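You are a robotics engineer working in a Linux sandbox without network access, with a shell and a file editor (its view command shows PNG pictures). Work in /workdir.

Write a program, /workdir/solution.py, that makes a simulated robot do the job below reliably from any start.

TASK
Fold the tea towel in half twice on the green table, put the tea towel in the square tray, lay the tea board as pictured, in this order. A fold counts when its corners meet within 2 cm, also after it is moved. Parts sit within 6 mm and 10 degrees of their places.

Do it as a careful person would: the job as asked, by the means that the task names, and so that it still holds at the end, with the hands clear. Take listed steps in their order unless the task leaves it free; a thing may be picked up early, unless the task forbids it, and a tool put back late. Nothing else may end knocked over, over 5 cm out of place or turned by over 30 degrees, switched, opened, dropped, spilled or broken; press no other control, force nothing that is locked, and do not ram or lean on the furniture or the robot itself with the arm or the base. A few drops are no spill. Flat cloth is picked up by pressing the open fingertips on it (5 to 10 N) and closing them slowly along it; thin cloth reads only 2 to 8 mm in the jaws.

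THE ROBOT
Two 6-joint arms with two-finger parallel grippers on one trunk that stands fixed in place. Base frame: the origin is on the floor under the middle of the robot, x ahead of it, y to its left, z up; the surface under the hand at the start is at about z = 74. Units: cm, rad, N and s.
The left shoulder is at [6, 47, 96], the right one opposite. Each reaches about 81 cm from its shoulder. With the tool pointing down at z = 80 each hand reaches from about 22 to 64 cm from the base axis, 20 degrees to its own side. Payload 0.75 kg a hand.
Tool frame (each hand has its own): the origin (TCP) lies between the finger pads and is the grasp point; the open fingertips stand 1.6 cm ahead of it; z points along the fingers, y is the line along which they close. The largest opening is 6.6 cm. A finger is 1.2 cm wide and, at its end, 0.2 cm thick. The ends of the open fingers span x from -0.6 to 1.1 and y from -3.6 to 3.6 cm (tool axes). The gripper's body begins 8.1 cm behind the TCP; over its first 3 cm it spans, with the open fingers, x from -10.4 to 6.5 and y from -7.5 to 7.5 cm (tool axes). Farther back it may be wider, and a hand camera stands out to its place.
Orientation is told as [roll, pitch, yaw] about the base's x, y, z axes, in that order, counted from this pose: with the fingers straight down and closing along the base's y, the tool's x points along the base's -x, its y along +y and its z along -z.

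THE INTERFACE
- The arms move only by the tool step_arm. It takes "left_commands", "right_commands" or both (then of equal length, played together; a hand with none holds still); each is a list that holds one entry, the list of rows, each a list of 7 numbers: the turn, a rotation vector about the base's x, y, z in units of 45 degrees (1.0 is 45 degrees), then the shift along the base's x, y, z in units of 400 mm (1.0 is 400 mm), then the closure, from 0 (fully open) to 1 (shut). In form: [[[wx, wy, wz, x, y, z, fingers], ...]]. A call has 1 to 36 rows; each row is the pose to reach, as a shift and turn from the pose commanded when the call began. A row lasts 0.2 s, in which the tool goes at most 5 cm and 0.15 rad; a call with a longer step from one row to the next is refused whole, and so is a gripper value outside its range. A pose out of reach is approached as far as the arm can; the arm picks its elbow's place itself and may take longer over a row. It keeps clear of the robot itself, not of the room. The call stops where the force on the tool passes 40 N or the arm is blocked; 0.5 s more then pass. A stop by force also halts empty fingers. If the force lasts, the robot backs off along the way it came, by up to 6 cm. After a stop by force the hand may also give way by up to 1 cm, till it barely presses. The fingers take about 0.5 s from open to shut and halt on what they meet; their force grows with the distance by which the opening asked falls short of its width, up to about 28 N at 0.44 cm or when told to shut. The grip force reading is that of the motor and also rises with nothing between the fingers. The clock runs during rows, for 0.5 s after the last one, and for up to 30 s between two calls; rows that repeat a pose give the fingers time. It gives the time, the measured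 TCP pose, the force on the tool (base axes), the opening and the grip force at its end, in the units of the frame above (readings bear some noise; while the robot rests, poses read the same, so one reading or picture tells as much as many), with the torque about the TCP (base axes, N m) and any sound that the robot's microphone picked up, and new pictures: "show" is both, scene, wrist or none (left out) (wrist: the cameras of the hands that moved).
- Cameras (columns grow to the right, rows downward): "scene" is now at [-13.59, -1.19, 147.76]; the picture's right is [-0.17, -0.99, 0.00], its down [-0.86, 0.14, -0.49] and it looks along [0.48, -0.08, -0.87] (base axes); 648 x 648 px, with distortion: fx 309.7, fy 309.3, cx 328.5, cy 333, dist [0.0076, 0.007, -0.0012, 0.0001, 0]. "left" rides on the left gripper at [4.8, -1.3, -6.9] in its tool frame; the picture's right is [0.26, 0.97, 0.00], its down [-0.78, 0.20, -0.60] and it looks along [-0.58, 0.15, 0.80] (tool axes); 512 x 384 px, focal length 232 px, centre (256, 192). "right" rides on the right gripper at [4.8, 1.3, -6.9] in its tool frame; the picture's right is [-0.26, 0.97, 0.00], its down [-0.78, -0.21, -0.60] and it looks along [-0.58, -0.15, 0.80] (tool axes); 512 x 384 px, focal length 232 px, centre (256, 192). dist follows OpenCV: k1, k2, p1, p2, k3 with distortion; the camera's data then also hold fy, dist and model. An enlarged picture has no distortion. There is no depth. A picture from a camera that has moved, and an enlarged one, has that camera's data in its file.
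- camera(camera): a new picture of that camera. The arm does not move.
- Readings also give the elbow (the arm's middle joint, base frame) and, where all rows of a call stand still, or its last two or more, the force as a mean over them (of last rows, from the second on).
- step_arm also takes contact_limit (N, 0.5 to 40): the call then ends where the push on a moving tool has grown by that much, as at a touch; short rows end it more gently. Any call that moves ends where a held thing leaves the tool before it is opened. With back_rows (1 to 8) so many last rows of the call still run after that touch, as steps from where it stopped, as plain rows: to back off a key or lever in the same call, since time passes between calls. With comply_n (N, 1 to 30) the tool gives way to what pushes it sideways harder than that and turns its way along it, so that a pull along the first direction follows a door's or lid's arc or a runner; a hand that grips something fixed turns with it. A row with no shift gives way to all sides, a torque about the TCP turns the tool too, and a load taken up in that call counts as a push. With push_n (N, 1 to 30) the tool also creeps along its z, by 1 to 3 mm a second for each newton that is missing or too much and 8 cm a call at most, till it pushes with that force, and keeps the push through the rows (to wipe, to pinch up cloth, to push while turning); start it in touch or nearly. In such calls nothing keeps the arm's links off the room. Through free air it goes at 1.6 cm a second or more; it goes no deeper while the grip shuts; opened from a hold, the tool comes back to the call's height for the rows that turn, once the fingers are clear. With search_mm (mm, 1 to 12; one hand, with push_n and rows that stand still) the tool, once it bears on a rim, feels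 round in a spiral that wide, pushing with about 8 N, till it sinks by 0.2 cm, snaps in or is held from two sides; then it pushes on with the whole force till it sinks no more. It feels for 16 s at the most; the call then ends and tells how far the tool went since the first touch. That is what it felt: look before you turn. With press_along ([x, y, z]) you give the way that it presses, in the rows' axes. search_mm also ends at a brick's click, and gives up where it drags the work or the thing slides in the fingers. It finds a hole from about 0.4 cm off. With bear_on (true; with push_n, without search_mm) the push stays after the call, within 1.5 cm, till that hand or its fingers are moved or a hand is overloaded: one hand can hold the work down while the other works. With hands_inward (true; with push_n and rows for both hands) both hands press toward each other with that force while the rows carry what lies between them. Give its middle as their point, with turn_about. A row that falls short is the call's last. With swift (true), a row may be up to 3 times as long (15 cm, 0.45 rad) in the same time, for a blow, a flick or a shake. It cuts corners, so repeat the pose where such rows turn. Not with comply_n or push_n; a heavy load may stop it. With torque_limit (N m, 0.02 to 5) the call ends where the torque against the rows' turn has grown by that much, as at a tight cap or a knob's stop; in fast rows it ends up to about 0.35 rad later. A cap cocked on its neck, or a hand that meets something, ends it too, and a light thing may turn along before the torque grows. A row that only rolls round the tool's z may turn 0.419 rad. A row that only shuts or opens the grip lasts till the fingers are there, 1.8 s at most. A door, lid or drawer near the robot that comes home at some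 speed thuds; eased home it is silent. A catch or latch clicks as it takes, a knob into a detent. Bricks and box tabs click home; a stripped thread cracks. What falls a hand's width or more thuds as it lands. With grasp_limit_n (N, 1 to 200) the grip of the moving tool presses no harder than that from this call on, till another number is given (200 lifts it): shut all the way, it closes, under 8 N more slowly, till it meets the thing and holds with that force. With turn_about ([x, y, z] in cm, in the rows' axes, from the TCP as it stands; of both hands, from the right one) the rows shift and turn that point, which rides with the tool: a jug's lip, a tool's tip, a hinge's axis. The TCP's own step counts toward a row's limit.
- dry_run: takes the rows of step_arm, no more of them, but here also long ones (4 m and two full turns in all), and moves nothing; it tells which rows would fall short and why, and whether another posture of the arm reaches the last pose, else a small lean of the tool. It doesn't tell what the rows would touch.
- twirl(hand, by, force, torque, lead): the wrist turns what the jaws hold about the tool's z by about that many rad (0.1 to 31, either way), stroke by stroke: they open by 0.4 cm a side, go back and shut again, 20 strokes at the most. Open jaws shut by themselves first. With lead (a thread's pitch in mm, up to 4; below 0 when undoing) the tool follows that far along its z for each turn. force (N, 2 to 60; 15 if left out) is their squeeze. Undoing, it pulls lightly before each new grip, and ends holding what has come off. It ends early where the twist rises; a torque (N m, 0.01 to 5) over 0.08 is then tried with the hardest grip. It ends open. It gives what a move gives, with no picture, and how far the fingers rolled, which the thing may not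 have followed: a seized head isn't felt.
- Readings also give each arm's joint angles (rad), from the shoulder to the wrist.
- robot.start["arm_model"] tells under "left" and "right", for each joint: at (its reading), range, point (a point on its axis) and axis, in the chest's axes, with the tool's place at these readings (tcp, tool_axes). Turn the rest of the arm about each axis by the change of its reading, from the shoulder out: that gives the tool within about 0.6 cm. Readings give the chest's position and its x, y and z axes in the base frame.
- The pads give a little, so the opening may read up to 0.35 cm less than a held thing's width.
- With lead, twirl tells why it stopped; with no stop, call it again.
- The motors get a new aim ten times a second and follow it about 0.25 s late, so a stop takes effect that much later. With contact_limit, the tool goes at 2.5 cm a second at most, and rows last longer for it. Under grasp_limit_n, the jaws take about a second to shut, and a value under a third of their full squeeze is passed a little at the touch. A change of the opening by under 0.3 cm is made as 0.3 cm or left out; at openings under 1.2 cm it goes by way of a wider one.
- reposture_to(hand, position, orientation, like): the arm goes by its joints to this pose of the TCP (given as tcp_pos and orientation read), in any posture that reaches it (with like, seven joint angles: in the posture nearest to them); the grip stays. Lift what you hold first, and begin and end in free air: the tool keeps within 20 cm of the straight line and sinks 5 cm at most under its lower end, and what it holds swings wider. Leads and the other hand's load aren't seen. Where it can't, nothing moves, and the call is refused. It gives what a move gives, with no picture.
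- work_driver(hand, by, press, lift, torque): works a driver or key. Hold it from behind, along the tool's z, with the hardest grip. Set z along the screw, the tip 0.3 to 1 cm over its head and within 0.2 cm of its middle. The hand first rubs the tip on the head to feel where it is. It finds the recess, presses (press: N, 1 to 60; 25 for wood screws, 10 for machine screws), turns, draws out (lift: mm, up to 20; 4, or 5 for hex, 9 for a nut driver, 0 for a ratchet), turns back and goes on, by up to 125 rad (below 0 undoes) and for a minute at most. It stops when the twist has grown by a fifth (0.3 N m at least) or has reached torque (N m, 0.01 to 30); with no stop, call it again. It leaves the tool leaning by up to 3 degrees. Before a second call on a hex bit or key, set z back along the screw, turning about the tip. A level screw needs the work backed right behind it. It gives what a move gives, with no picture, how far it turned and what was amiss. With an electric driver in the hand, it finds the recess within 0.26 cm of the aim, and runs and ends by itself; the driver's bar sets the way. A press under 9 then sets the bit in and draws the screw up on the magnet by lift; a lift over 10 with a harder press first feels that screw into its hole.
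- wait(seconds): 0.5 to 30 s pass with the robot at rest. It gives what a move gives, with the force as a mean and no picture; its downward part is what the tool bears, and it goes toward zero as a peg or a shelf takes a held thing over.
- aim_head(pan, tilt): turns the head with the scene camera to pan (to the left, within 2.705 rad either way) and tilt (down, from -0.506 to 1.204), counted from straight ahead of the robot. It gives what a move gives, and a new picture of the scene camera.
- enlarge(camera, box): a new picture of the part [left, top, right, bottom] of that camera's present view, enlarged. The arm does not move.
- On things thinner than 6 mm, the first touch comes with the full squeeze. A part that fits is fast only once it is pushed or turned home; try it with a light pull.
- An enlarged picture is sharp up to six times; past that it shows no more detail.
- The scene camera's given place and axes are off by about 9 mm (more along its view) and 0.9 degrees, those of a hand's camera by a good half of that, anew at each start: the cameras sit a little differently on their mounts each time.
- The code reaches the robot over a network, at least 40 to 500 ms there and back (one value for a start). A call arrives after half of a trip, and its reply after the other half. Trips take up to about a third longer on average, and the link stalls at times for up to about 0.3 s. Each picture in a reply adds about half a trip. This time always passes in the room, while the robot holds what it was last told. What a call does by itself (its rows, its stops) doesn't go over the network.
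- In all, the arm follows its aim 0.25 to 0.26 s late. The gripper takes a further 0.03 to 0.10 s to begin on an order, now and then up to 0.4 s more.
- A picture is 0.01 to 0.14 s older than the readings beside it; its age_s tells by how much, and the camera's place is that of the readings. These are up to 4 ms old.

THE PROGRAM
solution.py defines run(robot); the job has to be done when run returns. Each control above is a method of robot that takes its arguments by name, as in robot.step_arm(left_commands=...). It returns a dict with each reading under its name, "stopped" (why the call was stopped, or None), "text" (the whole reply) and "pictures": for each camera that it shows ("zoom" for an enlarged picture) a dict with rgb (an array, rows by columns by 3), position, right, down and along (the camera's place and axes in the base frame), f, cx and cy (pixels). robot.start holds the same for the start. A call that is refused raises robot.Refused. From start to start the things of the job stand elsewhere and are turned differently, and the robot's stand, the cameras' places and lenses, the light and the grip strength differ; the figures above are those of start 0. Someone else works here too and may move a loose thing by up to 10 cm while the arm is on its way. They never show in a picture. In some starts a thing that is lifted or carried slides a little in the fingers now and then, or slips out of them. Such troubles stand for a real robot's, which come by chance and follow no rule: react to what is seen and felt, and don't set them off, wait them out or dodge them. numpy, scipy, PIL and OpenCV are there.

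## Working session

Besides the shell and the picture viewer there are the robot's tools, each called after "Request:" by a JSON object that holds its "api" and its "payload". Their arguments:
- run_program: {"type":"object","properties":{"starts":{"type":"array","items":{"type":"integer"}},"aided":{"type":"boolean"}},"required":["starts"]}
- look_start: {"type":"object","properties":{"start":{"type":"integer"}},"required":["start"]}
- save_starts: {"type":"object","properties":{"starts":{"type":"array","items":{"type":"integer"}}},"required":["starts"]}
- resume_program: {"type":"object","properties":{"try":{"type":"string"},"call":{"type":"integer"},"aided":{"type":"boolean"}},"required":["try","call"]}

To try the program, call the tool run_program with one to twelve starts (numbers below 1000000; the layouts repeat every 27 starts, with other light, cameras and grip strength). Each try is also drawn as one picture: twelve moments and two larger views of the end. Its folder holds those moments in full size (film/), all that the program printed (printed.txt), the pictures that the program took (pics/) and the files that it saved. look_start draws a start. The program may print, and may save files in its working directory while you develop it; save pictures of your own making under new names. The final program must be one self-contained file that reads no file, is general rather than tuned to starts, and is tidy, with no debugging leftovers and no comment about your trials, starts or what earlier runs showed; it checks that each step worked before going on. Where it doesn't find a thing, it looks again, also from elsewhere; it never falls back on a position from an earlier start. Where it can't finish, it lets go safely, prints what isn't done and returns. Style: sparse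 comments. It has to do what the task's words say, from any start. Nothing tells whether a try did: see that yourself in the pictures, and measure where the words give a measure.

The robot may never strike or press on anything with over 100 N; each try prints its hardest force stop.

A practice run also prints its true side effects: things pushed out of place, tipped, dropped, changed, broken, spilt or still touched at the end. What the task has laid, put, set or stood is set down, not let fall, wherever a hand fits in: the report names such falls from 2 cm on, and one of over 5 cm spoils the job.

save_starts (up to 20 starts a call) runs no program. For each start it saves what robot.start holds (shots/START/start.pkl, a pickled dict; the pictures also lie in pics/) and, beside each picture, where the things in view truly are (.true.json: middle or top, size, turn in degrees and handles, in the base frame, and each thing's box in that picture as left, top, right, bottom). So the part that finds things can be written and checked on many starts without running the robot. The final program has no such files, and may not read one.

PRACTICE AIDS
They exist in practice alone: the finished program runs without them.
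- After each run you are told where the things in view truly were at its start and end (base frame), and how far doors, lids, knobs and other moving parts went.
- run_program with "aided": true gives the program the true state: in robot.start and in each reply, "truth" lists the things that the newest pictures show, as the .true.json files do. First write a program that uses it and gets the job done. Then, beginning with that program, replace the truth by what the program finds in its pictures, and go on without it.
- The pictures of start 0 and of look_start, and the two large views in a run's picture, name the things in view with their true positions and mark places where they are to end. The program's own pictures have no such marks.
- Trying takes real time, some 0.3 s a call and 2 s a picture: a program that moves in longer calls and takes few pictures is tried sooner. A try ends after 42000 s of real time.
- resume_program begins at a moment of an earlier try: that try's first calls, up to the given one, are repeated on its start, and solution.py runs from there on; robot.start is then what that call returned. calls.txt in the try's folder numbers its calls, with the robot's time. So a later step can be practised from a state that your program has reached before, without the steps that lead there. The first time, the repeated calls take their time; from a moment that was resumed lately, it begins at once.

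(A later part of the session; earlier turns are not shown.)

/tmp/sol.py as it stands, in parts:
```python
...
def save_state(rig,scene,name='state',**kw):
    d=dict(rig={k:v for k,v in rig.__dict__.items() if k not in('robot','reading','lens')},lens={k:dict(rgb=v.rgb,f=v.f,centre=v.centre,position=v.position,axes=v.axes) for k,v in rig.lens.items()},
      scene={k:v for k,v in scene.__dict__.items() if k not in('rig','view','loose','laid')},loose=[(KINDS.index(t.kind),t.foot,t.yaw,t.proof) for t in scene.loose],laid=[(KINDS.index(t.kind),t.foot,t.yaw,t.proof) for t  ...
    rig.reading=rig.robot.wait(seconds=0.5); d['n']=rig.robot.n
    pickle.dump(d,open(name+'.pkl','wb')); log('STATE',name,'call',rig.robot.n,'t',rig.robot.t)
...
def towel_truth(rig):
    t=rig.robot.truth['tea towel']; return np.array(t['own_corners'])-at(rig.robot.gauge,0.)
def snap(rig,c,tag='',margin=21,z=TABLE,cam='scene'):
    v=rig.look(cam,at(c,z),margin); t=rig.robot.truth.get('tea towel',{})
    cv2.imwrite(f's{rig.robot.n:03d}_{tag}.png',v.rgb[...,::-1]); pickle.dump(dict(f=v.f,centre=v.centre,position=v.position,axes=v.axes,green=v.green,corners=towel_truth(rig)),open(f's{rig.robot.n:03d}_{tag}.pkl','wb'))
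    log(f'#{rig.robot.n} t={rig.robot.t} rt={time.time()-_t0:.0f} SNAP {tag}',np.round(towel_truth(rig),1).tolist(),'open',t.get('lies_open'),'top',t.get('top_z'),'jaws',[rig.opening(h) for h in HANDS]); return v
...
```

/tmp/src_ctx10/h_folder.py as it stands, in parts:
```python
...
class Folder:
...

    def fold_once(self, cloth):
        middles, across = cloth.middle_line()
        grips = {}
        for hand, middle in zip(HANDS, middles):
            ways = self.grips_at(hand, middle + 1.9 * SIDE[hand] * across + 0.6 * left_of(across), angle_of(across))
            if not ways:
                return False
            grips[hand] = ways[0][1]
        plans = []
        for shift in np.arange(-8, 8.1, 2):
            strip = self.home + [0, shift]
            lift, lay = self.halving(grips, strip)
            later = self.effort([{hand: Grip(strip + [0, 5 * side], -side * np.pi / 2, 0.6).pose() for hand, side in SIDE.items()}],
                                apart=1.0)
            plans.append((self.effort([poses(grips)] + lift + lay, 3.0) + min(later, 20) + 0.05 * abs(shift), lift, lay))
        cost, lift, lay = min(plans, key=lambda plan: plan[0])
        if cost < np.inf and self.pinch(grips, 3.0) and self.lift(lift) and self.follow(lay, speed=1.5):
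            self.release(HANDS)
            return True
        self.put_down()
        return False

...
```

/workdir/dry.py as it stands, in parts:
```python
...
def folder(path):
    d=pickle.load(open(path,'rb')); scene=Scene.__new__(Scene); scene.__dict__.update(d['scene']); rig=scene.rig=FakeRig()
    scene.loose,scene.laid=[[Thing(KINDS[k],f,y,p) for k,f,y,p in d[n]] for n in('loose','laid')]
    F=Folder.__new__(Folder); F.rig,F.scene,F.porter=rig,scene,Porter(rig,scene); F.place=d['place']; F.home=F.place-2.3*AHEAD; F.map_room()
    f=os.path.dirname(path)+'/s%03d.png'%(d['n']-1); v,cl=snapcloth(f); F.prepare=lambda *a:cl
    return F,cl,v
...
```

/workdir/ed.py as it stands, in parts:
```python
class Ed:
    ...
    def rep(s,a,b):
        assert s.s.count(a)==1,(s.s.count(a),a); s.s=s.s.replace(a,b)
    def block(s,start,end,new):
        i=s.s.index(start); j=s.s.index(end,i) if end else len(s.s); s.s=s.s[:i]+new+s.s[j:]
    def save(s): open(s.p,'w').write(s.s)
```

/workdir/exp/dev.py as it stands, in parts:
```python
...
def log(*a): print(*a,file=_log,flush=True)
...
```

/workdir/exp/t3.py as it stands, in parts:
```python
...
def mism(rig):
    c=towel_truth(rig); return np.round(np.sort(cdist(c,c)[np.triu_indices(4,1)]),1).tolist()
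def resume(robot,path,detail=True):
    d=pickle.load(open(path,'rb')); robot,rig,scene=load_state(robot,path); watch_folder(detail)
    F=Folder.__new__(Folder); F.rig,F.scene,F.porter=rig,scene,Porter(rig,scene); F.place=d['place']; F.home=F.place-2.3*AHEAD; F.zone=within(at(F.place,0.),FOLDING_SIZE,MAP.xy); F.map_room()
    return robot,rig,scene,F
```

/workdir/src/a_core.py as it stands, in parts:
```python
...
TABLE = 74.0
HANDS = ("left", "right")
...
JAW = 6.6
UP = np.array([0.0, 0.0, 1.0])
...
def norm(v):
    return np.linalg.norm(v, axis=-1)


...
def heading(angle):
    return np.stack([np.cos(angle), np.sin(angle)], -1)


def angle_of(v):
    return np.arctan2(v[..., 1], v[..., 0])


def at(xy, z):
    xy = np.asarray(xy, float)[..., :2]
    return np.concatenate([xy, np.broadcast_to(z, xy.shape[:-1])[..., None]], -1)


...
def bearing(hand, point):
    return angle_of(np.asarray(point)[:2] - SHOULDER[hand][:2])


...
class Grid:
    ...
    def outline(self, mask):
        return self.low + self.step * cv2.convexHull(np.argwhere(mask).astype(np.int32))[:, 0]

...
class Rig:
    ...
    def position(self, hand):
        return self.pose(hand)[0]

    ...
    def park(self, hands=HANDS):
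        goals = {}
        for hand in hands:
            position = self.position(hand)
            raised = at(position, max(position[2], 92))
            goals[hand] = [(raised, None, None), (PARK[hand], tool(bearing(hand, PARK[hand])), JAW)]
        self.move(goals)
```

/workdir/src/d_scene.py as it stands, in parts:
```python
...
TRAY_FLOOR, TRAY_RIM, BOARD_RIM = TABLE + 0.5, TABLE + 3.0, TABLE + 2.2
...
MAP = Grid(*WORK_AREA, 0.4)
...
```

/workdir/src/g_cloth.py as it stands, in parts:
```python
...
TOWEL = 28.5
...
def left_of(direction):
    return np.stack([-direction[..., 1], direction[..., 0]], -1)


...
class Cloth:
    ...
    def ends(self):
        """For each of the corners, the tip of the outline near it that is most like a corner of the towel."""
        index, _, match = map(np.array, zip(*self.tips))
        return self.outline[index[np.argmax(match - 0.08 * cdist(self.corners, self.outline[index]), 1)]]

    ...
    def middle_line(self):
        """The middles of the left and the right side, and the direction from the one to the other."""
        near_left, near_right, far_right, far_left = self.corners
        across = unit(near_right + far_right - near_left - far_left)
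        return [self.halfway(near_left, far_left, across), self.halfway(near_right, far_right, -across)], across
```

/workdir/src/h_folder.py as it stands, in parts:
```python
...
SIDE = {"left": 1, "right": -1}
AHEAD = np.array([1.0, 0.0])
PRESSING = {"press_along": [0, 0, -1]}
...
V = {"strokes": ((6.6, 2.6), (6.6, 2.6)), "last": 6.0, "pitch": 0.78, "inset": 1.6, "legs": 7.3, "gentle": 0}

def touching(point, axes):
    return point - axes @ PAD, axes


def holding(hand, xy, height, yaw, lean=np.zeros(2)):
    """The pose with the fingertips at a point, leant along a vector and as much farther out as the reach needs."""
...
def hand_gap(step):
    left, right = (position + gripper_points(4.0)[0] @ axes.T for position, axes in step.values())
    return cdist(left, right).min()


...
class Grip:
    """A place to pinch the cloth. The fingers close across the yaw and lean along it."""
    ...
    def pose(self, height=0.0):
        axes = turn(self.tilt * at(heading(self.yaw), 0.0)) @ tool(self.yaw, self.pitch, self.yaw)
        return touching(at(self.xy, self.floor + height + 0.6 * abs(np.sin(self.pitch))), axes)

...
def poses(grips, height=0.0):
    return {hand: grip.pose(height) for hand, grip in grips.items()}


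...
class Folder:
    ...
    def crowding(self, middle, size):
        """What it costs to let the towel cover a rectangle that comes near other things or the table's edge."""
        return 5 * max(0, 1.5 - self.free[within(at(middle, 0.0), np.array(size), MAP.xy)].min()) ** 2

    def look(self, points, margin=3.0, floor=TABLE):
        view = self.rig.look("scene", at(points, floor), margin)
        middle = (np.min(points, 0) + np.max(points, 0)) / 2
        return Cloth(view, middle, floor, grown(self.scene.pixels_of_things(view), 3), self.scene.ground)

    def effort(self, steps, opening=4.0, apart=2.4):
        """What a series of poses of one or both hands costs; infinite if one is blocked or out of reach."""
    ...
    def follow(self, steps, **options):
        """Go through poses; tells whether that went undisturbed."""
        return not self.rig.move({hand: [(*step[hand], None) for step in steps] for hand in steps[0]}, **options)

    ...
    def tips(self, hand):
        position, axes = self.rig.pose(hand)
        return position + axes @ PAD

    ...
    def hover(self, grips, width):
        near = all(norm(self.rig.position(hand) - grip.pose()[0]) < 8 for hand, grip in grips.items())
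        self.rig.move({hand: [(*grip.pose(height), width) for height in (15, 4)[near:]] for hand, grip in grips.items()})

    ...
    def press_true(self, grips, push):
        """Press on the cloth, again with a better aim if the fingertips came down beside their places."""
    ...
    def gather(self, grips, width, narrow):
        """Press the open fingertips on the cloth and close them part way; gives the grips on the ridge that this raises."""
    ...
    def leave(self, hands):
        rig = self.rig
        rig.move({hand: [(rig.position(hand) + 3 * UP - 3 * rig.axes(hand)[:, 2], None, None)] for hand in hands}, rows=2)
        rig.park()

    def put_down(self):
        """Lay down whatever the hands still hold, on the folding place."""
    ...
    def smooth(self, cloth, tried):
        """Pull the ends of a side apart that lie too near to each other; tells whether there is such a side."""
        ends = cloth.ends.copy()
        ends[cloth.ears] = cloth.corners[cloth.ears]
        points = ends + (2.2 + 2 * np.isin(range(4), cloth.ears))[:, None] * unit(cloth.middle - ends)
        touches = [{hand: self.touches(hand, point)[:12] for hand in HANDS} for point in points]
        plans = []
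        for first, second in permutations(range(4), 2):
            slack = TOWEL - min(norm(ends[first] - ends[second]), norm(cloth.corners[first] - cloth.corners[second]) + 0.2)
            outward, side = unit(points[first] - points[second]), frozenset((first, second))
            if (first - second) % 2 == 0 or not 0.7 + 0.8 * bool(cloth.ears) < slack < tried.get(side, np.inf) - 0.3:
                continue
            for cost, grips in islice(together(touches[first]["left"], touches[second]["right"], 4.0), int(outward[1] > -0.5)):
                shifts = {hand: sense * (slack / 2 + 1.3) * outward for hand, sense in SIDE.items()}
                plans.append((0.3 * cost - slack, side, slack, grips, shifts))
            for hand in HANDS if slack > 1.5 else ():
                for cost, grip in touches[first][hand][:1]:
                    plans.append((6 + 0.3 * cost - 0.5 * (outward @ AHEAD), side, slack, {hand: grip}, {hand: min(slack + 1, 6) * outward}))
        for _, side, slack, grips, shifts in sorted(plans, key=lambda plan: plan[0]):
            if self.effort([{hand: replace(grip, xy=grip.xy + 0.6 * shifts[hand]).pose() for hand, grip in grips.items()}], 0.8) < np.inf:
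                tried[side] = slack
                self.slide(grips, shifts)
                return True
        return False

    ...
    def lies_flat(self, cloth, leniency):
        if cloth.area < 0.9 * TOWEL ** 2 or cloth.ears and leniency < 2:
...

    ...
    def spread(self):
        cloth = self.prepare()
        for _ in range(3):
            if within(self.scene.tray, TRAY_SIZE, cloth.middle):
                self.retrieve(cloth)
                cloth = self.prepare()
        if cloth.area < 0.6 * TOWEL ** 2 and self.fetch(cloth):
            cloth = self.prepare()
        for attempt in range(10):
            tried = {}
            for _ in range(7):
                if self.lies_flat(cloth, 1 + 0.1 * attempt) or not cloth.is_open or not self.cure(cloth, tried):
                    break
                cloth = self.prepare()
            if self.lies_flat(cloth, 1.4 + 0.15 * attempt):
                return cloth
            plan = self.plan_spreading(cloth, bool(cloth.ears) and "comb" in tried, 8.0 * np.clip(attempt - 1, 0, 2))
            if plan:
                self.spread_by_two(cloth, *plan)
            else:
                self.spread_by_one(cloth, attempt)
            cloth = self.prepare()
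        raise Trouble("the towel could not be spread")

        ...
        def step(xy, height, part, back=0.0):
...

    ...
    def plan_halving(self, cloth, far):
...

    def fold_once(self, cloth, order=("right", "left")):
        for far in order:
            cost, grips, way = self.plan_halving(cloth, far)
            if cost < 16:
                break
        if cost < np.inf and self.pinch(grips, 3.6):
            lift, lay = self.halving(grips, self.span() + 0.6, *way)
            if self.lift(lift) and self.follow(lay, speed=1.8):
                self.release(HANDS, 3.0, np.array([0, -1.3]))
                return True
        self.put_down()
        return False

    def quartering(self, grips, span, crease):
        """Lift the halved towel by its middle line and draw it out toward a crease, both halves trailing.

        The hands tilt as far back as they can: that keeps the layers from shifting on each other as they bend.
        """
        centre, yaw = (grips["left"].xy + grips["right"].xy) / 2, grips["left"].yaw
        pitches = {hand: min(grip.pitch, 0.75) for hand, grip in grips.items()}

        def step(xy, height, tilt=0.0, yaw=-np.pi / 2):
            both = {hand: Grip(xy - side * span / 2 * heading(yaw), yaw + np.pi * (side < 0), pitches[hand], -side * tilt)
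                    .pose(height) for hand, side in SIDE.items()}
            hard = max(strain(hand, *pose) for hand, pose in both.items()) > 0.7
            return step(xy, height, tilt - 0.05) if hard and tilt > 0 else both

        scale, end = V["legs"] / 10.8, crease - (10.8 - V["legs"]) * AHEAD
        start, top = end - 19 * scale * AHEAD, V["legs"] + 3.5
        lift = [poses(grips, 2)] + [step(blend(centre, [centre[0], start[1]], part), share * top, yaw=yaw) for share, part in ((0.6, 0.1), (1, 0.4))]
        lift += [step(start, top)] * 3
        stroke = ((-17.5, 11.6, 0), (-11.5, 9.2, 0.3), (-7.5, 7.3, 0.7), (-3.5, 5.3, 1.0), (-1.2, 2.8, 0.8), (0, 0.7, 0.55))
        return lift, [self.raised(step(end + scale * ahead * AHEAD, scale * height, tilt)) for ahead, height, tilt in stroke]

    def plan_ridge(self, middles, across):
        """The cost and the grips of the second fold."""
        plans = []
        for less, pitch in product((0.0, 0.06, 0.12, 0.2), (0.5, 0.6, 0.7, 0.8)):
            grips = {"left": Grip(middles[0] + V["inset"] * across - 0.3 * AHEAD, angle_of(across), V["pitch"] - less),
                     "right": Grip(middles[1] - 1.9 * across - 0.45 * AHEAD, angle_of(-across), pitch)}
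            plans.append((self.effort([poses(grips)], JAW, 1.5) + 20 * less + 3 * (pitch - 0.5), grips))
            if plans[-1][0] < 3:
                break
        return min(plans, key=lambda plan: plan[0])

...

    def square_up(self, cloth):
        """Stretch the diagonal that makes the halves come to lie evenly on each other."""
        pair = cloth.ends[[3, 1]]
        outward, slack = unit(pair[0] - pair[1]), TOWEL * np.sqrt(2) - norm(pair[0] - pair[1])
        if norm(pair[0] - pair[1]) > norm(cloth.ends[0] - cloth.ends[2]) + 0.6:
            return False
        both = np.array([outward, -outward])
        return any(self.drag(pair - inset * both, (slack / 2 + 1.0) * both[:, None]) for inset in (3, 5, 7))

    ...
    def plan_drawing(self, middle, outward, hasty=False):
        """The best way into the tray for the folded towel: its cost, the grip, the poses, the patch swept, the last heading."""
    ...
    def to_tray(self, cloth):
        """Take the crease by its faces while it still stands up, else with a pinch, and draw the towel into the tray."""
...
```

```bash
cd /workdir && cp src/h_folder.py data/h_folder_072.py && cat ed.py dry.py && sed -n 430,485p src/h_folder.py && cat src/g_cloth.py && grep -n "LAYERS\|STATE" runs/072_start39/log.txt runs/072_start57/log.txt runs/072_start21/log.txt runs/072_start48/log.txt runs/072_start12/log.txt
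```

```text
class Ed:
    def __init__(s,p): s.p=p; s.s=open(p).read()
    def rep(s,a,b):
        assert s.s.count(a)==1,(s.s.count(a),a); s.s=s.s.replace(a,b)
    def block(s,start,end,new):
        i=s.s.index(start); j=s.s.index(end,i) if end else len(s.s); s.s=s.s[:i]+new+s.s[j:]
    def save(s): open(s.p,'w').write(s.s)
# dry runs of Folder steps on saved states with a teleporting rig
from L import *
import time,sys
from seq import snapcloth
class FakeRig(Rig):
    def __init__(s):
        s.closure={h:0. for h in HANDS}; s.P={h:(PARK[h],tool(bearing(h,PARK[h]))) for h in HANDS}; s.worst=0; s.rows=0
    def pose(s,h): return s.P[h]
    def opening(s,h): return max(0.4,JAW*(1-s.closure[h]))
    def play(s,tracks,**o):
        for h,r in tracks.items():
            s.P[h]=r[-1][:2]; s.closure[h]=r[-1][2]; s.worst=max(s.worst,*(strain(h,p,a) for p,a,_ in r))
        s.rows+=len(r)
def folder(path):
    d=pickle.load(open(path,'rb')); scene=Scene.__new__(Scene); scene.__dict__.update(d['scene']); rig=scene.rig=FakeRig()
    scene.loose,scene.laid=[[Thing(KINDS[k],f,y,p) for k,f,y,p in d[n]] for n in('loose','laid')]
    F=Folder.__new__(Folder); F.rig,F.scene,F.porter=rig,scene,Porter(rig,scene); F.place=d['place']; F.home=F.place-2.3*AHEAD; F.map_room()
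    f=os.path.dirname(path)+'/s%03d.png'%(d['n']-1); v,cl=snapcloth(f); F.prepare=lambda *a:cl
    return F,cl,v
def states(run,s): return sorted(glob.glob(f'runs/{run}_start{s}/st*.pkl'),key=lambda p:int(p.split('/st')[-1][:-4]))
    def cure(self, cloth, tried):
        """Do something against the flaws of the open towel; tells whether anything was left to try."""
        if self.smooth(cloth, tried):
            return True
        for ear in cloth.ears:
            if ear not in tried and "comb" not in tried:
                tried[ear] = 0
                if self.rub(cloth, ear):
                    return True
        if "comb" in tried or not self.comb(cloth):
            return False
        tried.clear()
        tried["comb"] = 0
        return True

    def drag(self, points, shifts):
        """Slide the whole towel by a point for each hand; tells whether the hands reach that."""
        def reachable(hand, point, way):
            ways = [(cost + self.effort([{hand: replace(grip, xy=point + shift).pose()} for shift in way], 0.8), grip)
                    for cost, grip in self.touches(hand, point)[:25]]
            return [way for way in ways if way[0] < np.inf]

        for _, grips in islice(together(*map(reachable, HANDS, points, shifts)), 1):
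            self.slide(grips, dict(zip(HANDS, shifts)))
            return True
        return False

    def swivel(self, cloth, sense):
        """Give the towel a quarter turn on the spot."""
        for share in (0.72, 0.6, 0.5):
            arms = share * (cloth.corners[[3, 1] if sense > 0 else [0, 2]] - cloth.middle)
            angles = angle_of(arms)[:, None] + sense * np.linspace(0, np.pi / 2, 6)[1:]
            if self.drag(cloth.middle + arms, norm(arms)[:, None, None] * heading(angles) - arms[:, None]):
                return True
        return False

    def comb(self, cloth):
        """Slide a hem out over the table's edge and back: the edge turns out a corner that is tucked under."""
        if not cloth.ears or min(cloth.ears) > 1 and not self.swivel(cloth, 1 if 3 in cloth.ears else -1):
            return False
        if min(cloth.ears) > 1:
            cloth = self.prepare()
        near, far = cloth.corners[:2], cloth.corners[:1:-1]
        way = min(max(x + 3.8 - self.scene.front_edge(y) for x, y in near[[k for k in cloth.ears if k < 2] or [0, 1]]), 16)
        sides = [blend(near, near[::-1], 0.15), blend(far, far[::-1], 0.15)]
        if any(self.drag(blend(*sides, part), [[-way * AHEAD]] * 2) for part in (0.25, 0.35, 0.45)):
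            cloth = self.prepare()
            far = cloth.outline[[np.argmax(cloth.outline @ [1, side]) for side in (1, -1)]]
            self.drag(far + 5 * unit(cloth.middle - far), [[(self.place[0] + 9.7 - far[:, 0].mean() + 3.5) * AHEAD]] * 2)
        return True

    def lies_flat(self, cloth, leniency):
        if cloth.area < 0.9 * TOWEL ** 2 or cloth.ears and leniency < 2:
            return False
        _, stray, lack = cloth.flaws(TOWEL, TOWEL)
        slack = TOWEL - norm(cloth.ends - np.roll(cloth.ends, 1, 0))


# ---------------------------------------------------------------- seeing the towel

TOWEL = 28.5
CHECK = 3.45
PACE = 0.25


def printed(u, v):
    """How dark the checks are at places on the towel, counted from its white corner."""
    first, second = (np.clip(0.5 + (0.775 - np.abs((w + 0.45) % CHECK - CHECK / 2)) / 0.2, 0, 1) for w in (u, v))
    return first + second + 1.2 * first * second


def standardised(samples):
    return unit(samples - samples.mean(-1, keepdims=True))


def patch(along, across, step=0.2):
    return Grid((along[0], across[0]), (along[1] + 0.01, across[1] + 0.01), step).xy.reshape(-1, 2)


def left_of(direction):
    return np.stack([-direction[..., 1], direction[..., 0]], -1)


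def crossing(first, second):
    """Where two lines meet, each given as a point and a normal."""
    return np.linalg.solve([first[1], second[1]], [first[0] @ first[1], second[0] @ second[1]])


class Cloth:
    """The towel seen from above: its outline, counter-clockwise, and where that is hem and corner."""

    def __init__(self, view, centre, floor, others, ground):
        self.grid = grid = Grid(centre[:2] - 30, centre[:2] + 30, 0.1)
        red, light, blue = np.moveaxis(grid.rectify(view, view.levels, floor + 0.1), -1, 0)
        self.ink = blue - red - light
        self.mask = towel_patch(view, grid, others, ground[MAP.index(grid.xy)], floor + 0.1)
        if not self.mask.any():
            raise Trouble("the towel is not in sight")
        contours = cv2.findContours(np.uint8(self.mask.T), cv2.RETR_EXTERNAL, cv2.CHAIN_APPROX_NONE)[0]
        points = grid.low + grid.step * max(contours, key=len)[::-1, 0]
        points = ndimage.gaussian_filter1d(points, 1.5, axis=0, mode="wrap")
        way = np.cumsum(norm(points - np.roll(points, 1, 0)))
        self.outline = np.stack([np.interp(np.arange(way[0], way[-1], PACE), way, v) for v in points.T], 1)
        self.tangents = unit(ndimage.gaussian_filter1d(self.outline, 1 / PACE, axis=0, order=1, mode="wrap"))
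        self.middle, self.area = grid.xy[self.mask].mean(0), self.mask.sum() * grid.step ** 2

    def likeness(self, origins, directions, points, patterns):
        """How well patches laid at origins along directions match each pattern, at best over small turns and shifts."""
        best = -1.0
        for angle in (-0.14, -0.07, 0.0, 0.07, 0.14):
            along = heading(angle_of(directions) + angle)[:, None]
            for shift in (-0.15, 0.0, 0.15):
                xy = origins[:, None] + points[:, :1] * along + (points[:, 1:] + shift) * left_of(along)
                seen = sample(self.ink, (xy - self.grid.low)[..., ::-1] / self.grid.step)
                best = np.maximum(best, standardised(seen) @ standardised(patterns).T)
        return best

    @cached_property
    def hems(self):
        """For each point of the outline, its likeness to the towel's white hem and to its blue one."""
        points = patch((-1.9, 1.9), (0.15, 2.95))
        u, v = points.T
        patterns = [printed(u + phase, depth) for depth in (v, TOWEL - v) for phase in np.arange(16) * CHECK / 16]
        return self.likeness(self.outline, self.tangents, points, np.array(patterns)).reshape(-1, 2, 16).max(-1)

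    @cached_property
    def tips(self):
        """The outline's sharp points as (index, turn of the outline there, likeness to a corner of the towel)."""
        arm = int(2.2 / PACE)
        onward, back = (unit(np.roll(self.outline, -k, 0) - self.outline) for k in (arm, -arm))
        bend = wrap(angle_of(onward) - angle_of(-back))
        index = np.flatnonzero((bend > 0.7) & (bend == ndimage.maximum_filter1d(bend, 2 * arm + 1, mode="wrap")))
        points = patch((0.15, 3.0), (0.15, 3.0))
        u, v = points.T
        patterns = np.array([printed(a, b) for a in (u, TOWEL - u) for b in (v, TOWEL - v)])
        along = heading(angle_of(onward + back)[index] - np.pi / 4)
        match = np.max([self.likeness(self.outline[index] + shift * along, along, points, patterns)
                        for shift in (-0.3, -0.15, 0.0)], (0, 2))
        return list(zip(index, bend[index], match))

    def pairs(self, crosswise=0.0):
        """Pairs of outline points to lift the towel by, the best first: (worth, first, second, known to be taut).

        Points on a hem are better than points on a fold, and best if they lie on the same hem.
        Pairs that lie one ahead of the other are worth so much more as crosswise says.
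        """
        count, likeness, kind = len(self.outline), self.hems.max(1), self.hems.argmax(1)
        corners, tips = (np.array([index for index, _, match in self.tips if match > least], int) for least in (0.9, 0.72))
        cramped = 4 - np.min(cdist(self.outline, self.outline[tips]), 1, initial=4)
        first, second = np.mgrid[:count:2, :count:2].reshape(2, -1)
        chord, steps = self.outline[second] - self.outline[first], (second - first) % count
        length, hem = norm(chord), np.clip((likeness - 0.72) / 0.18, 0, 1)
        askew = sum(np.abs(wrap(angle_of(self.tangents[index]) - angle_of(chord))) for index in (first, second))
        hemmed = np.cumsum(np.tile(likeness > 0.85, 2)) * PACE
        hemmed = hemmed[first + steps] - hemmed[first]
        same = ((kind[first] == kind[second]) & (steps * PACE < 27)
                & np.all((corners - first[:, None]) % count > steps[:, None], 1))
        straight = np.clip(1.2 - askew, 0, 1)
        alone = 5 * hem - 1.2 * cramped
        worth = (0.5 * np.minimum(length, 41 - length) + alone[first] + alone[second]
                 + same * hem[first] * hem[second] * (3 + straight * (5 + 0.3 * np.minimum(hemmed, 20))))
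        for start, end in zip(corners, np.roll(corners, -1)):
            whole = (end - start) % count
            if norm(self.outline[end] - self.outline[start]) > max(TOWEL - 3.5, whole * PACE - 3.5):
                worth += 6 * ((first - start) % count + steps < whole)
        worth += crosswise * unit(chord)[:, 0] ** 2
        worth[(length < 8) | (length > 26) | (2 * steps > count)] = -np.inf
        taut = same & (straight == 1) & (hemmed > length - 2)
        while worth.max(initial=-np.inf) > -np.inf:
            best = np.argmax(worth)
            yield worth[best], first[best], second[best], taut[best]
            worth[np.abs(first - first[best]) + np.abs(second - second[best]) < 2.5 / PACE] = -np.inf

    def side(self, outward, low=-0.35, high=0.35):
        """A line along part of the side that faces a direction, as a point and its outward normal."""
        ahead, aside = self.outline @ outward, self.outline @ left_of(outward)
        share = (aside - aside.min()) / np.ptp(aside) - 0.5
        facing = (share > low) & (share < high) & (self.tangents @ left_of(outward) > 0.7)
        points = self.outline[facing & (ahead > np.max(ahead[facing], initial=-np.inf) - 3)]
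        if len(points) < 6:
            raise Trouble("the towel has no straight side")
        dx, dy, x, y = cv2.fitLine(np.float32(points), cv2.DIST_L1, 0, 0.01, 0.01)[:, 0].astype(float)
        normal = np.array([dy, -dx])
        return np.array([x, y]), normal * np.sign(normal @ outward)

    @cached_property
    def corners(self):
        """Where the four sides meet: near left, near right, far right, far left."""
        yaw = wrap(4 * enclosing_box(self.outline)[0][2]) / 4
        sides = [self.side(heading(yaw + quarter * np.pi / 2)) for quarter in (1, 2, 3, 0)]
        return np.array([crossing(sides[k], sides[(k + 1) % 4]) for k in range(4)])

    @cached_property
    def ends(self):
        """For each of the corners, the tip of the outline near it that is most like a corner of the towel."""
        index, _, match = map(np.array, zip(*self.tips))
        return self.outline[index[np.argmax(match - 0.08 * cdist(self.corners, self.outline[index]), 1)]]

    @property
    def is_open(self):
        """Whether it lies spread out but for some pleats."""
        return self.area > 0.76 * TOWEL ** 2 and norm(self.ends - np.roll(self.ends, 1, 0)).min() > TOWEL - 9

    @cached_property
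    def ears(self):
        """The corners that are turned over."""
        if not self.is_open:
            return []
        index, _, match = map(np.array, zip(*self.tips))
        lack = cdist(self.corners, self.outline)
        return [k for k in range(4) if 0.85 < lack[k].min() < 6.5 and not np.any((match > 0.88) & (lack[k, index] < 3.5))]

    def flaws(self, width, length):
        """How far the sides differ from a rectangle's, how far the outline strays, and the worst lack at a corner."""
        corners = self.corners
        sides = np.roll(corners, -1, 0) - corners
        inside = np.min([(self.outline - corner) @ left_of(unit(side)) for corner, side in zip(corners, sides)], 0)
        lack = [norm(self.outline - corner).min() for corner in corners]
        return norm(sides) - [width, length, width, length], np.abs(inside).max(), max(lack)

    def whiteness(self, outward):
        """Near 1 if the side that faces a direction is the white hem, near -1 if the opposite one is."""
        facing = self.tangents @ left_of(outward)
        white, blue = np.maximum(self.hems - 0.75, 0).T
        return np.tanh(np.sum((white - blue) * np.sign(facing) * (np.abs(facing) > 0.9)) / 3)

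    def halfway(self, near, far, inward):
        """The middle of a side: there a white stripe ends, as counted from the white hem."""
        along, shifts = unit(far - near), np.arange(-1.7, 1.71, 0.05)
        points = (near + far) / 2 + shifts[:, None] * along
        xy = points[:, None] + np.arange(0.6, 4, 0.1)[:, None] * inward
        rise = np.mean(self.grid.read(self.ink, xy + 0.15 * along) - self.grid.read(self.ink, xy - 0.15 * along), 1)
        middle = points[np.argmax((np.abs(rise) + self.whiteness(-along) * rise) * np.exp(-shifts ** 2 / 3))]
        rim = self.outline[np.argmin(norm(self.outline - middle))]
        return middle + ((rim - middle) @ inward) * inward

    def middle_line(self):
        """The middles of the left and the right side, and the direction from the one to the other."""
        near_left, near_right, far_right, far_left = self.corners
        across = unit(near_right + far_right - near_left - far_left)
        return [self.halfway(near_left, far_left, across), self.halfway(near_right, far_right, -across)], across
runs/072_start39/log.txt:12:STATE st058 call 58 t 91.9
runs/072_start39/log.txt:16:STATE st071 call 71 t 113.1
runs/072_start39/log.txt:25:STATE st092 call 92 t 160.1
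runs/072_start39/log.txt:31:STATE st105 call 105 t 181.0
runs/072_start39/log.txt:38:STATE st118 call 118 t 201.2
runs/072_start39/log.txt:45:STATE st131 call 131 t 220.5
runs/072_start39/log.txt:57:LAYERS [3, 0, 1, 2]
runs/072_start39/log.txt:59:STATE st151 call 151 t 259.4
runs/072_start39/log.txt:86:STATE st182 call 182 t 309.4
runs/072_start39/log.txt:92:STATE st197 call 197 t 333.1
runs/072_start39/log.txt:99:STATE st214 call 214 t 365.1
runs/072_start57/log.txt:14:STATE st093 call 93 t 132.8
runs/072_start57/log.txt:18:STATE st106 call 106 t 151.2
runs/072_start57/log.txt:27:STATE st130 call 130 t 197.7
runs/072_start57/log.txt:33:STATE st143 call 143 t 216.3
runs/072_start57/log.txt:39:STATE st156 call 156 t 233.7
runs/072_start57/log.txt:45:STATE st169 call 169 t 252.0
runs/072_start57/log.txt:52:STATE st182 call 182 t 269.0
runs/072_start57/log.txt:64:LAYERS [3, 0, 1, 2]
runs/072_start57/log.txt:66:STATE st202 call 202 t 309.6
runs/072_start57/log.txt:100:STATE st245 call 245 t 368.4
runs/072_start57/log.txt:106:STATE st260 call 260 t 390.1
runs/072_start57/log.txt:112:STATE st276 call 276 t 418.4
runs/072_start21/log.txt:13:STATE st075 call 75 t 109.7
runs/072_start21/log.txt:17:STATE st088 call 88 t 129.2
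runs/072_start21/log.txt:26:STATE st112 call 112 t 176.5
runs/072_start21/log.txt:32:STATE st125 call 125 t 194.6
runs/072_start21/log.txt:40:STATE st143 call 143 t 231.4
runs/072_start21/log.txt:46:STATE st156 call 156 t 252.1
runs/072_start21/log.txt:52:STATE st169 call 169 t 270.4
runs/072_start21/log.txt:58:STATE st182 call 182 t 289.4
runs/072_start21/log.txt:67:STATE st195 call 195 t 308.6
runs/072_start21/log.txt:79:LAYERS [3, 0, 1, 2]
runs/072_start21/log.txt:81:STATE st215 call 215 t 346.2
runs/072_start21/log.txt:116:STATE st258 call 258 t 408.4
runs/072_start48/log.txt:14:STATE st094 call 94 t 132.2
runs/072_start48/log.txt:18:STATE st107 call 107 t 151.3
runs/072_start48/log.txt:27:STATE st131 call 131 t 196.8
runs/072_start48/log.txt:33:STATE st144 call 144 t 216.8
runs/072_start48/log.txt:39:STATE st157 call 157 t 236.0
runs/072_start48/log.txt:46:STATE st170 call 170 t 253.8
runs/072_start48/log.txt:58:LAYERS [3, 0, 1, 2]
runs/072_start48/log.txt:60:STATE st190 call 190 t 291.1
runs/072_start48/log.txt:89:STATE st229 call 229 t 348.8
runs/072_start12/log.txt:12:STATE st059 call 59 t 82.8
runs/072_start12/log.txt:16:STATE st072 call 72 t 101.7
runs/072_start12/log.txt:25:STATE st094 call 94 t 142.6
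runs/072_start12/log.txt:31:STATE st107 call 107 t 162.9
runs/072_start12/log.txt:38:STATE st120 call 120 t 181.5
runs/072_start12/log.txt:45:STATE st133 call 133 t 197.9
runs/072_start12/log.txt:57:LAYERS [3, 0, 1, 2]
runs/072_start12/log.txt:59:STATE st153 call 153 t 235.1
runs/072_start12/log.txt:94:STATE st200 call 200 t 300.8
```

```bash
cd /workdir && cat > p.py <<'EOF'
from ed import Ed
e=Ed('src/h_folder.py')
e.block('V = {','\n\n\ndef touching','V = {"narrow": 3.2, "pitch": 0.75, "wide": 5.0, "tilt": 0.25, "off": 0.35, "depth": 1.2, "rise": 1.2, "bias": 0.8, "legs": 12.2, "taut": 0.5}\nRIDGE_INSET = 1.9')
e.block('    def plan_ridge','    def square_up','''    @staticmethod
    def entering(ridge, depth):
        """The open hands with their far fingers in line with a ridge, some way inside its ends."""
        ahead, reach = left_of(heading(ridge["left"].yaw)), V["wide"] / 2 * heading(V["tilt"])
        return {hand: replace(grip, xy=grip.xy + (depth - RIDGE_INSET) * heading(grip.yaw) - (reach[0] + V["off"]) * ahead,
                              tilt=-SIDE[hand] * V["tilt"], floor=TABLE + reach[1]) for hand, grip in ridge.items()}

    def plan_ridge(self, middles, across):
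        """The cost and the grips of the second fold."""
        plans = []
        for more in (0.0, 0.1, 0.2):
            grips = {hand: Grip(middle + side * RIDGE_INSET * across - V["bias"] * AHEAD, angle_of(side * across),
                                V["pitch"] - more if side > 0 else V["pitch"] - 0.1 + more) for (hand, side), middle in zip(SIDE.items(), middles)}
            steps = [poses(grips), poses(self.entering(grips, -1.6)), poses(self.entering(grips, V["depth"]))]
            plans.append((self.effort(steps, JAW, 1.0) + 10 * more, grips))
            if plans[-1][0] < 3:
                break
        return min(plans, key=lambda plan: plan[0])

    def fold_again(self, cloth):
        """Raise a ridge in both layers, take it at both ends and fold along it."""
        middles, across = cloth.middle_line()
        taking, grips = self.plan_ridge(middles, across)
        plans = []
        for ahead in (-3.5, -2.0, -0.5, 1.5):
            for aside in np.arange(-6, 13, 3):
                crease = self.place + [ahead, aside]
                later = min(self.plan_drawing(crease - 6 * AHEAD, AHEAD, hasty=True)[0], 20)
                lift, lay = self.quartering(grips, norm(grips["left"].xy - grips["right"].xy) + 1.8, crease)
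                later += self.crowding(crease - 7 * AHEAD, (16, 15)) + 0.1 * abs(ahead + 0.5)
                plans.append((self.effort(lift + lay, 1.0, 1.0) + later, crease))
        cost, crease = min(plans, key=lambda plan: plan[0])
        grips = taking + cost < np.inf and self.take_ridge(grips)
        if grips:
            lift, lay = self.quartering(grips, (self.tips("right") - self.tips("left"))[:2] @ across + V["taut"], crease)
            if self.lift(lift) and self.follow(lay, speed=1.8):
                self.fin = (self.tips("left") + self.tips("right"))[:2] / 2 + 1.5 * AHEAD
                self.withdraw()
                return True
        self.put_down()
        return False

    def take_ridge(self, grips):
        """Gather a ridge, put a finger into each of its ends and close on its near flank, where the layers lie flat."""
        rig = self.rig
        ridge = self.gather(grips, JAW, V["narrow"])
        if not ridge:
            return None
        ahead = left_of(heading(ridge["left"].yaw))
        ridge = {hand: replace(grip, xy=grip.xy + ((self.tips(hand)[:2] - grip.xy) @ ahead) * ahead) for hand, grip in ridge.items()}
        self.follow([poses(ridge, 3.5)], rows=3)
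        outside, inside = self.entering(ridge, -1.6), self.entering(ridge, V["depth"])
        self.hover(outside, V["wide"])
        if not self.press_true(outside, 3.0):
            return None
        rig.move({hand: [(at(grip.pose()[0], rig.position(hand)[2]), None, None)] for hand, grip in inside.items()},
                 rows=6, push_n=2.0, **PRESSING)
        self.follow([poses(inside, V["rise"] - 0.4)], rows=2)
        held = {hand: replace(grip, xy=grip.xy + V["wide"] / 2 * np.cos(V["tilt"]) * ahead, floor=TABLE) for hand, grip in inside.items()}
        rig.move({hand: [(*grip.pose(V["rise"]), 0.0)] for hand, grip in held.items()}, rows=9, grasp_limit_n=200)
        return held

    def withdraw(self):
        """Draw the fingers out of the ends of the crease."""
        rig = self.rig
        rig.move({hand: [(None, None, 1.3)] for hand in HANDS}, rows=2)
        rig.move({hand: [(rig.position(hand) + [0, 4.0 * side, 1.0], None, None)] for hand, side in SIDE.items()}, rows=5)
        self.leave(HANDS)

''')
e.rep('''        for far in order:
            cost, grips, way = self.plan_halving(cloth, far)
            if cost < 16:
                break
''','''        cost, grips, way = self.plan_halving(cloth, "right")
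        if cost > 16:
            cost, grips, way = min((cost, grips, way), self.plan_halving(cloth, "left"), key=lambda plan: plan[0])
''')
e.rep('def fold_once(self, cloth, order=("right", "left")):','def fold_once(self, cloth):')
e.rep('lift = [poses(grips, 2)] + [step(','lift = [poses(grips, 3)] + [step(')
e.rep('not 0.7 + 0.8 * bool(cloth.ears) < slack','not 1.25 + 0.25 * bool(cloth.ears) < slack')
e.rep('''        slack = TOWEL - norm(cloth.ends - np.roll(cloth.ends, 1, 0))
        return slack.max() < 0.9 * leniency and''','''        slack = TOWEL - sum(norm(points - np.roll(points, 1, 0)) for points in (cloth.ends, cloth.corners)) / 2
        return slack.max() < 1.3 * leniency and''')
e.rep('self.lies_flat(cloth, 1.4 + 0.15 * attempt)','self.lies_flat(cloth, 1.35 + 0.1 * attempt)')
e.save()
EOF
python3 p.py && cat > exp/e15.py <<'EOF'
import os
def rel(rig,out=-AHEAD,order=None):
    c=towel_truth(rig); d=c[:,:2]-c[:,:2].mean(0)
    return ' '.join(f'{n}({d[k]@out:.1f},{d[k]@left_of(out):.1f},z{c[k,2]-TABLE:.1f})' for n,k in zip('TABU',order))+' top %.1f'%(rig.robot.truth['tea towel']['top_z']-TABLE)
def layers(c0,far):
    d=c0[:,:2]-c0[:,:2].mean(0); s=1 if far=='right' else -1
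    return [int(np.argmax(d@(s*np.array(w)))) for w in ([1,1],[-1,1],[-1,-1],[1,-1])]
def strip_rel(rig,o):
    c=towel_truth(rig); return f'near T-A {np.round(c[o[0]]-c[o[1]],1)} far U-B {np.round(c[o[3]]-c[o[2]],1)} top %.1f'%(rig.robot.truth['tea towel']['top_z']-TABLE)
def wrist_snap(F,xy,floor,tag):
    rig=F.rig; p=holding('left',xy,floor-TABLE+10,bearing('left',xy))
    rig.move({'left':[(p[0]+5*UP,p[1],JAW),(*p,None)]}); snap(rig,xy,tag,7,floor,'left'); rig.park()
def say2(*a): print(*a); log('>>>',*a)
class Enough(Exception): pass
def instrument(robot,rig,scene,F,limit,wrists=True):
    prep=F.prepare; S=dict(k=0)
    def prepare(area=False):
        cl=prep(area); S['k']+=1; save_state(rig,scene,f"st{robot.n+1:03d}",place=F.place,fin=F.fin)
        try: log('   area %.2f'%(cl.area/TOWEL**2),'ears',cl.ears)
        except Exception as e: log('   ',e)
        return cl
    F.prepare=prepare
    def hook(name,f):
        g=getattr(F,name); setattr(F,name,lambda *a,**k:f(g,*a,**k))
    def drawing(g,m,o,hasty=False):
        r=g(m,o,hasty)
        if not hasty: S['on']=r[4]; log('   drawing',r[0],r[1],r[4])
        return r
    hook('plan_drawing',drawing)
    def halving(g,c,far): r=g(c,far); S.setdefault('fars',{})[far]=r[0]; S['far']=min(S['fars'],key=S['fars'].get); log('   halving',far,r[0],r[2]); return r
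    hook('plan_halving',halving)
    def slide(g,gr,s): log('   slide',[(h,x.xy,round(x.pitch,2),np.atleast_2d(s[h])[-1]) for h,x in gr.items()]); return g(gr,s)
    hook('slide',slide)
    def passes(g,*a):
        if robot.t>limit: raise Enough()
        return g(*a)
    hook('plan_spreading',passes)
    def shot(tag,wrist=False,hands=HANDS):
        m=np.mean([F.tips(h) for h in hands],0); snap(rig,m[:2],tag,15,max(TABLE,m[2]-6)); log('      tips',[(h,F.tips(h)-[0,0,TABLE]) for h in hands])
        if 'o' in S: log('      ',strip_rel(rig,S['o']) if S['phase']==1 else rel(rig,-AHEAD if S['phase']==2 else S.get('out',-AHEAD),S['o']))
        if wrist:
            c=towel_truth(rig)[S['o']]; log(f'      abs TU {(c[0,0]+c[3,0])/2:.2f} {c[3,0]-c[0,0]:.1f} AB {(c[1,0]+c[2,0])/2:.2f} {c[2,0]-c[1,0]:.1f}')
            for h in hands if wrists else ():
                p=F.tips(h); snap(rig,p[:2],tag+h[0].upper(),6.5,p[2]+1.0,h)
    S['shot']=shot
    def phase(n):
        def f(g,*a,**k):
            S['phase']=n
            if n==1: S['c0']=towel_truth(rig); S.pop('o',None); S['fars']={}
            try: return g(*a,**k)
            finally: S['phase']=0
        return f
    S['phase']=0; hook('fold_once',phase(1)); hook('fold_again',phase(2)); hook('to_tray',phase(3))
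    def after(tag,cond=lambda *a,**k:True):
        def f(g,*a,**k):
            r=g(*a,**k)
            if S['phase']==1 and 'far' in S: S['o']=layers(S['c0'],S['far'])
            if S['phase']==2 and cond(*a,**k): shot(tag,True)
            return r
        return f
    hook('gather',after('gath')); hook('take_ridge',after('took')); hook('lift',after('hang',lambda s:len(s)>3)); hook('follow',after('land',lambda s,**k:k.get('speed')==1.8))
    hook('press_true',after('out',lambda g,p:p==3.0)); hook('follow',after('in',lambda s,**k:k.get('rows')==2 and S.pop('slid',0)))
    mv=rig.move
    def move(goals,**k):
        if k.get('push_n')==2.0: S['slid']=1
        return mv(goals,**k)
    rig.move=move
    def pressed(g,grips,push):
        r=g(grips,push)
        if S['phase']>=2: log('      press',[(h,x.xy,round(x.pitch,2),F.tips(h)-at(x.xy,x.floor)) for h,x in grips.items()])
        return r
    hook('press',pressed)
    return S
def cycle(robot,rig,scene,F,S,cl=None):
    if cl is None: k=S['k']; cl=F.spread(); say2('flat after',S['k']-k-1,'t',robot.t,mism(rig))
    if V.get('square',1) and F.square_up(cl): cl=F.prepare(); log('squared',mism(rig))
    c0=towel_truth(rig)
    if not F.fold_once(cl): return say2('fold1 failed')
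    o=S['o']=layers(c0,S['far']); log('LAYERS',o); cl=F.prepare(); say2('fold1',S['far'],strip_rel(rig,o))
    if mism(rig)[1]>4.5: return
    second(robot,rig,scene,F,S,cl)
def second(robot,rig,scene,F,S,cl):
    o=S['o']
    if not F.fold_again(cl): return say2('fold2 failed')
    cl=F.prepare(); say2('fold2',V['name'],mism(rig)[-1],rel(rig,-AHEAD,o))
    if mism(rig)[-1]>3 or V.get('stop'): return
    third(robot,rig,scene,F,S,cl)
def third(robot,rig,scene,F,S,cl):
    o=S['o']
    if not F.to_tray(cl): return say2('tray failed')
    out=-S['on']; F.prepare(); say2('tray',mism(rig)[-1],rel(rig,out,o))
    c=towel_truth(rig); wrist_snap(F,(c[:,:2].mean(0)+scene.tray[:2])/2,TRAY_FLOOR,'w')
def start_number(): return int(os.getcwd().split('start')[-1].split('/')[0].split('_')[0]) if 'start' in os.getcwd() else 0
EOF
cat > exp/r17.py <<'EOF'
def run(robot):
    robot,rig,scene,F=resume(robot,'/workdir/runs/072_start39/st151.pkl',False); S=instrument(robot,rig,scene,F,1e9); S['o']=[3,0,1,2]
    V.update(name='a',stop=1)
    try:
        cl=F.look(MAP.outline(scene.towel)); second(robot,rig,scene,F,S,cl)
    except Trouble as e: say2('trouble',e)
    except Exception: log(traceback.format_exc()); print('crash')
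EOF
./build.sh exp/t3.py exp/e15.py exp/r17.py; cat L.py | head -30; cat > d6.py <<'EOF'
from dry import *
for s,n in ((39,151),(57,202),(21,215),(48,190),(12,153)):
    F,cl,v=folder(f'runs/072_start{s}/st{n}.pkl'); F.fin=None
    m,a=cl.middle_line(); c,g=F.plan_ridge(m,a); t=time.time()
    r=F.fold_again(cl); print(s,np.round(m,1).tolist(),c,[x.pitch for x in g.values()],r,F.rig.worst,F.rig.rows,F.fin,time.time()-t, 'gap',hand_gap(poses(g)))
EOF
python3 d6.py
```

```text
import glob,json,pickle,os
exec(''.join(open(f).read() for f in sorted(glob.glob('/workdir/src/*.py'))))
np.set_printoptions(linewidth=200,suppress=True,precision=2)
def load(f):
    p=json.load(open(f[:-4]+'.json')); p['rgb']=cv2.imread(f)[...,::-1].copy(); return View.of(p)
def save(f,rgb): cv2.imwrite(f,np.ascontiguousarray(rgb[...,::-1]))
def asview(d): return View(d['rgb'],d['f'],d['centre'],d['position'],d['axes'])
def rig_of(d):
    c=pickle.load(open(d+'/calib.pkl','rb')); r=Rig.__new__(Rig); r.errors=c['errors']; r.head_errors=c['head']; r.mount=c['mount']; r.green={k:load(d+f'/pics/000_{k}.png').table_colour() for k in ('scene','left','right')}; return r,c
def snapview(f):
    d=pickle.load(open(f[:-4]+'.pkl','rb')); v=View(cv2.imread(f)[...,::-1].copy(),d['f'],d['centre'],d['position'],d['axes'],d['green']); v.corners=d['corners']; return v
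def top(v,c,half=19,step=.04,z=TABLE+.1,marks=()):
    g=Grid(np.array(c[:2])-half,np.array(c[:2])+half-step/2,step); im=np.ascontiguousarray(g.rectify(v,v.rgb,z))
    for k,p in enumerate(marks):
        i,j=g.index(p); cv2.circle(im,(int(j),int(i)),4,(255,0,0),1)
    return np.ascontiguousarray(im[::-1,::-1])
39 [[41.8, 4.5], [41.9, -9.9]] 0.22987885576792627 [0.75, 0.65] True 0.6484475246830126 150 [46.4  5.6] 0.8853912353515625 gap 6.438795574061609
57 [[42.0, 4.8], [41.6, -9.4]] 0.17632022802760522 [0.75, 0.65] True 0.3731800389479305 152 [43.4 -3. ] 0.9060192108154297 gap 6.287546080581757
21 [[41.7, 5.6], [41.8, -8.6]] 1.118962936382574 [0.75, 0.65] True 0.5991303810780029 151 [43.4  5.8] 0.8626565933227539 gap 6.235259996547747
48 [[43.2, 1.6], [43.6, -12.8]] 0.0764112542345302 [0.75, 0.65] True 0.5996095976358218 152 [43.4  5.8] 0.868438720703125 gap 6.442414315242992
12 [[41.7, 4.6], [41.8, -9.7]] 0.2774369533722685 [0.75, 0.65] True 0.6548709991541904 150 [46.4  5.6] 0.881256103515625 gap 6.336382133819234
```

```bash
cd /workdir && ls runs | tail -3 && tail -8 solution.py
```

```text
072_start68
072_start84
072_start95
def start_number(): return int(os.getcwd().split('start')[-1].split('/')[0].split('_')[0]) if 'start' in os.getcwd() else 0
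def run(robot):
    robot,rig,scene,F=resume(robot,'/workdir/runs/072_start39/st151.pkl',False); S=instrument(robot,rig,scene,F,1e9); S['o']=[3,0,1,2]
    V.update(name='a',stop=1)
    try:
        cl=F.look(MAP.outline(scene.towel)); second(robot,rig,scene,F,S,cl)
    except Trouble as e: say2('trouble',e)
    except Exception: log(traceback.format_exc()); print('crash')
```

Request:
{"api": "resume_program", "payload": {"try": "072_start39", "call": 151, "aided": true}}

```text
start 39: the program ran to its end; ended at 318 s after 49 calls; force stops 0; side effects: none; picture: runs/073_start39/film.png
truly, at the start (base frame, cm): tea towel middle [51.9, -4.1, 75.9], its own corners [[40.7, 2.4, 74.1], [49.9, -7.0, 74.1], [60.7, -13.7, 74.1], [59.0, 7.4, 74.1]], 41% lying open; green table top [58.8, 20.0, 74.0], turned 90.0 degrees; basket top [60.7, 28.7, 74.5], turned -91.0 degrees; bamboo tea board middle [45.1, -38.1, 75.1], turned -93.0 degrees; cup stand middle [30.6, 36.6, 74.6], turned -101.0 degrees; celadon cup middle [43.6, 34.9, 76.0], turned -97.0 degrees; cup stand middle [42.5, 22.1, 74.6], turned 40.0 degrees; celadon cup middle [44.8, 10.2, 76.0], turned -109.0 degrees; cup stand middle [30.8, 19.5, 74.6], turned -65.0 degrees; celadon cup middle [34.9, 2.5, 76.0], turned -146.0 degrees; small clay pot middle [77.4, -43.5, 76.8], turned -147.0 degrees; steel infuser middle [60.8, -20.6, 75.8], turned 132.0 degrees; clay lid middle [47.4, -21.7, 75.5], turned -87.0 degrees; square tray middle [60.7, 28.7, 75.5], turned -91.0 degrees; thumb nut middle [35.8, 43.0, 74.5], turned -90.0 degrees; thumb nut middle [30.8, 43.0, 74.5], turned -90.0 degrees
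truly, at the end (base frame, cm): tea towel middle [40.4, 5.6, 74.6], its own corners [[34.4, 12.2, 74.6], [31.8, 11.3, 74.1], [34.0, 13.3, 74.3], [35.2, 12.6, 74.7]], 28% lying open; green table top [58.8, 20.0, 74.0], turned 90.0 degrees; basket top [60.7, 28.7, 74.5], turned -91.0 degrees; bamboo tea board middle [45.1, -38.1, 75.1], turned -93.0 degrees; cup stand middle [30.6, 36.6, 74.6], turned -101.0 degrees; celadon cup middle [43.6, 34.9, 76.0], turned -97.0 degrees; cup stand middle [42.5, 22.1, 74.6], turned 40.0 degrees; celadon cup middle [46.3, 28.4, 76.0], turned -92.0 degrees; cup stand middle [30.8, 19.5, 74.6], turned -65.0 degrees; celadon cup middle [35.0, 26.8, 76.0], turned -126.0 degrees; small clay pot middle [77.4, -43.5, 76.8], turned -147.0 degrees; steel infuser middle [60.8, -20.6, 75.8], turned 132.0 degrees; clay lid middle [47.4, -21.7, 75.5], turned -87.0 degrees; thumb nut middle [30.8, 43.0, 74.5], turned -90.0 degrees; thumb nut middle [30.8, 48.0, 74.5], turned -90.0 degrees; thumb nut middle [35.8, 43.0, 74.5], turned -90.0 degrees
crash
```

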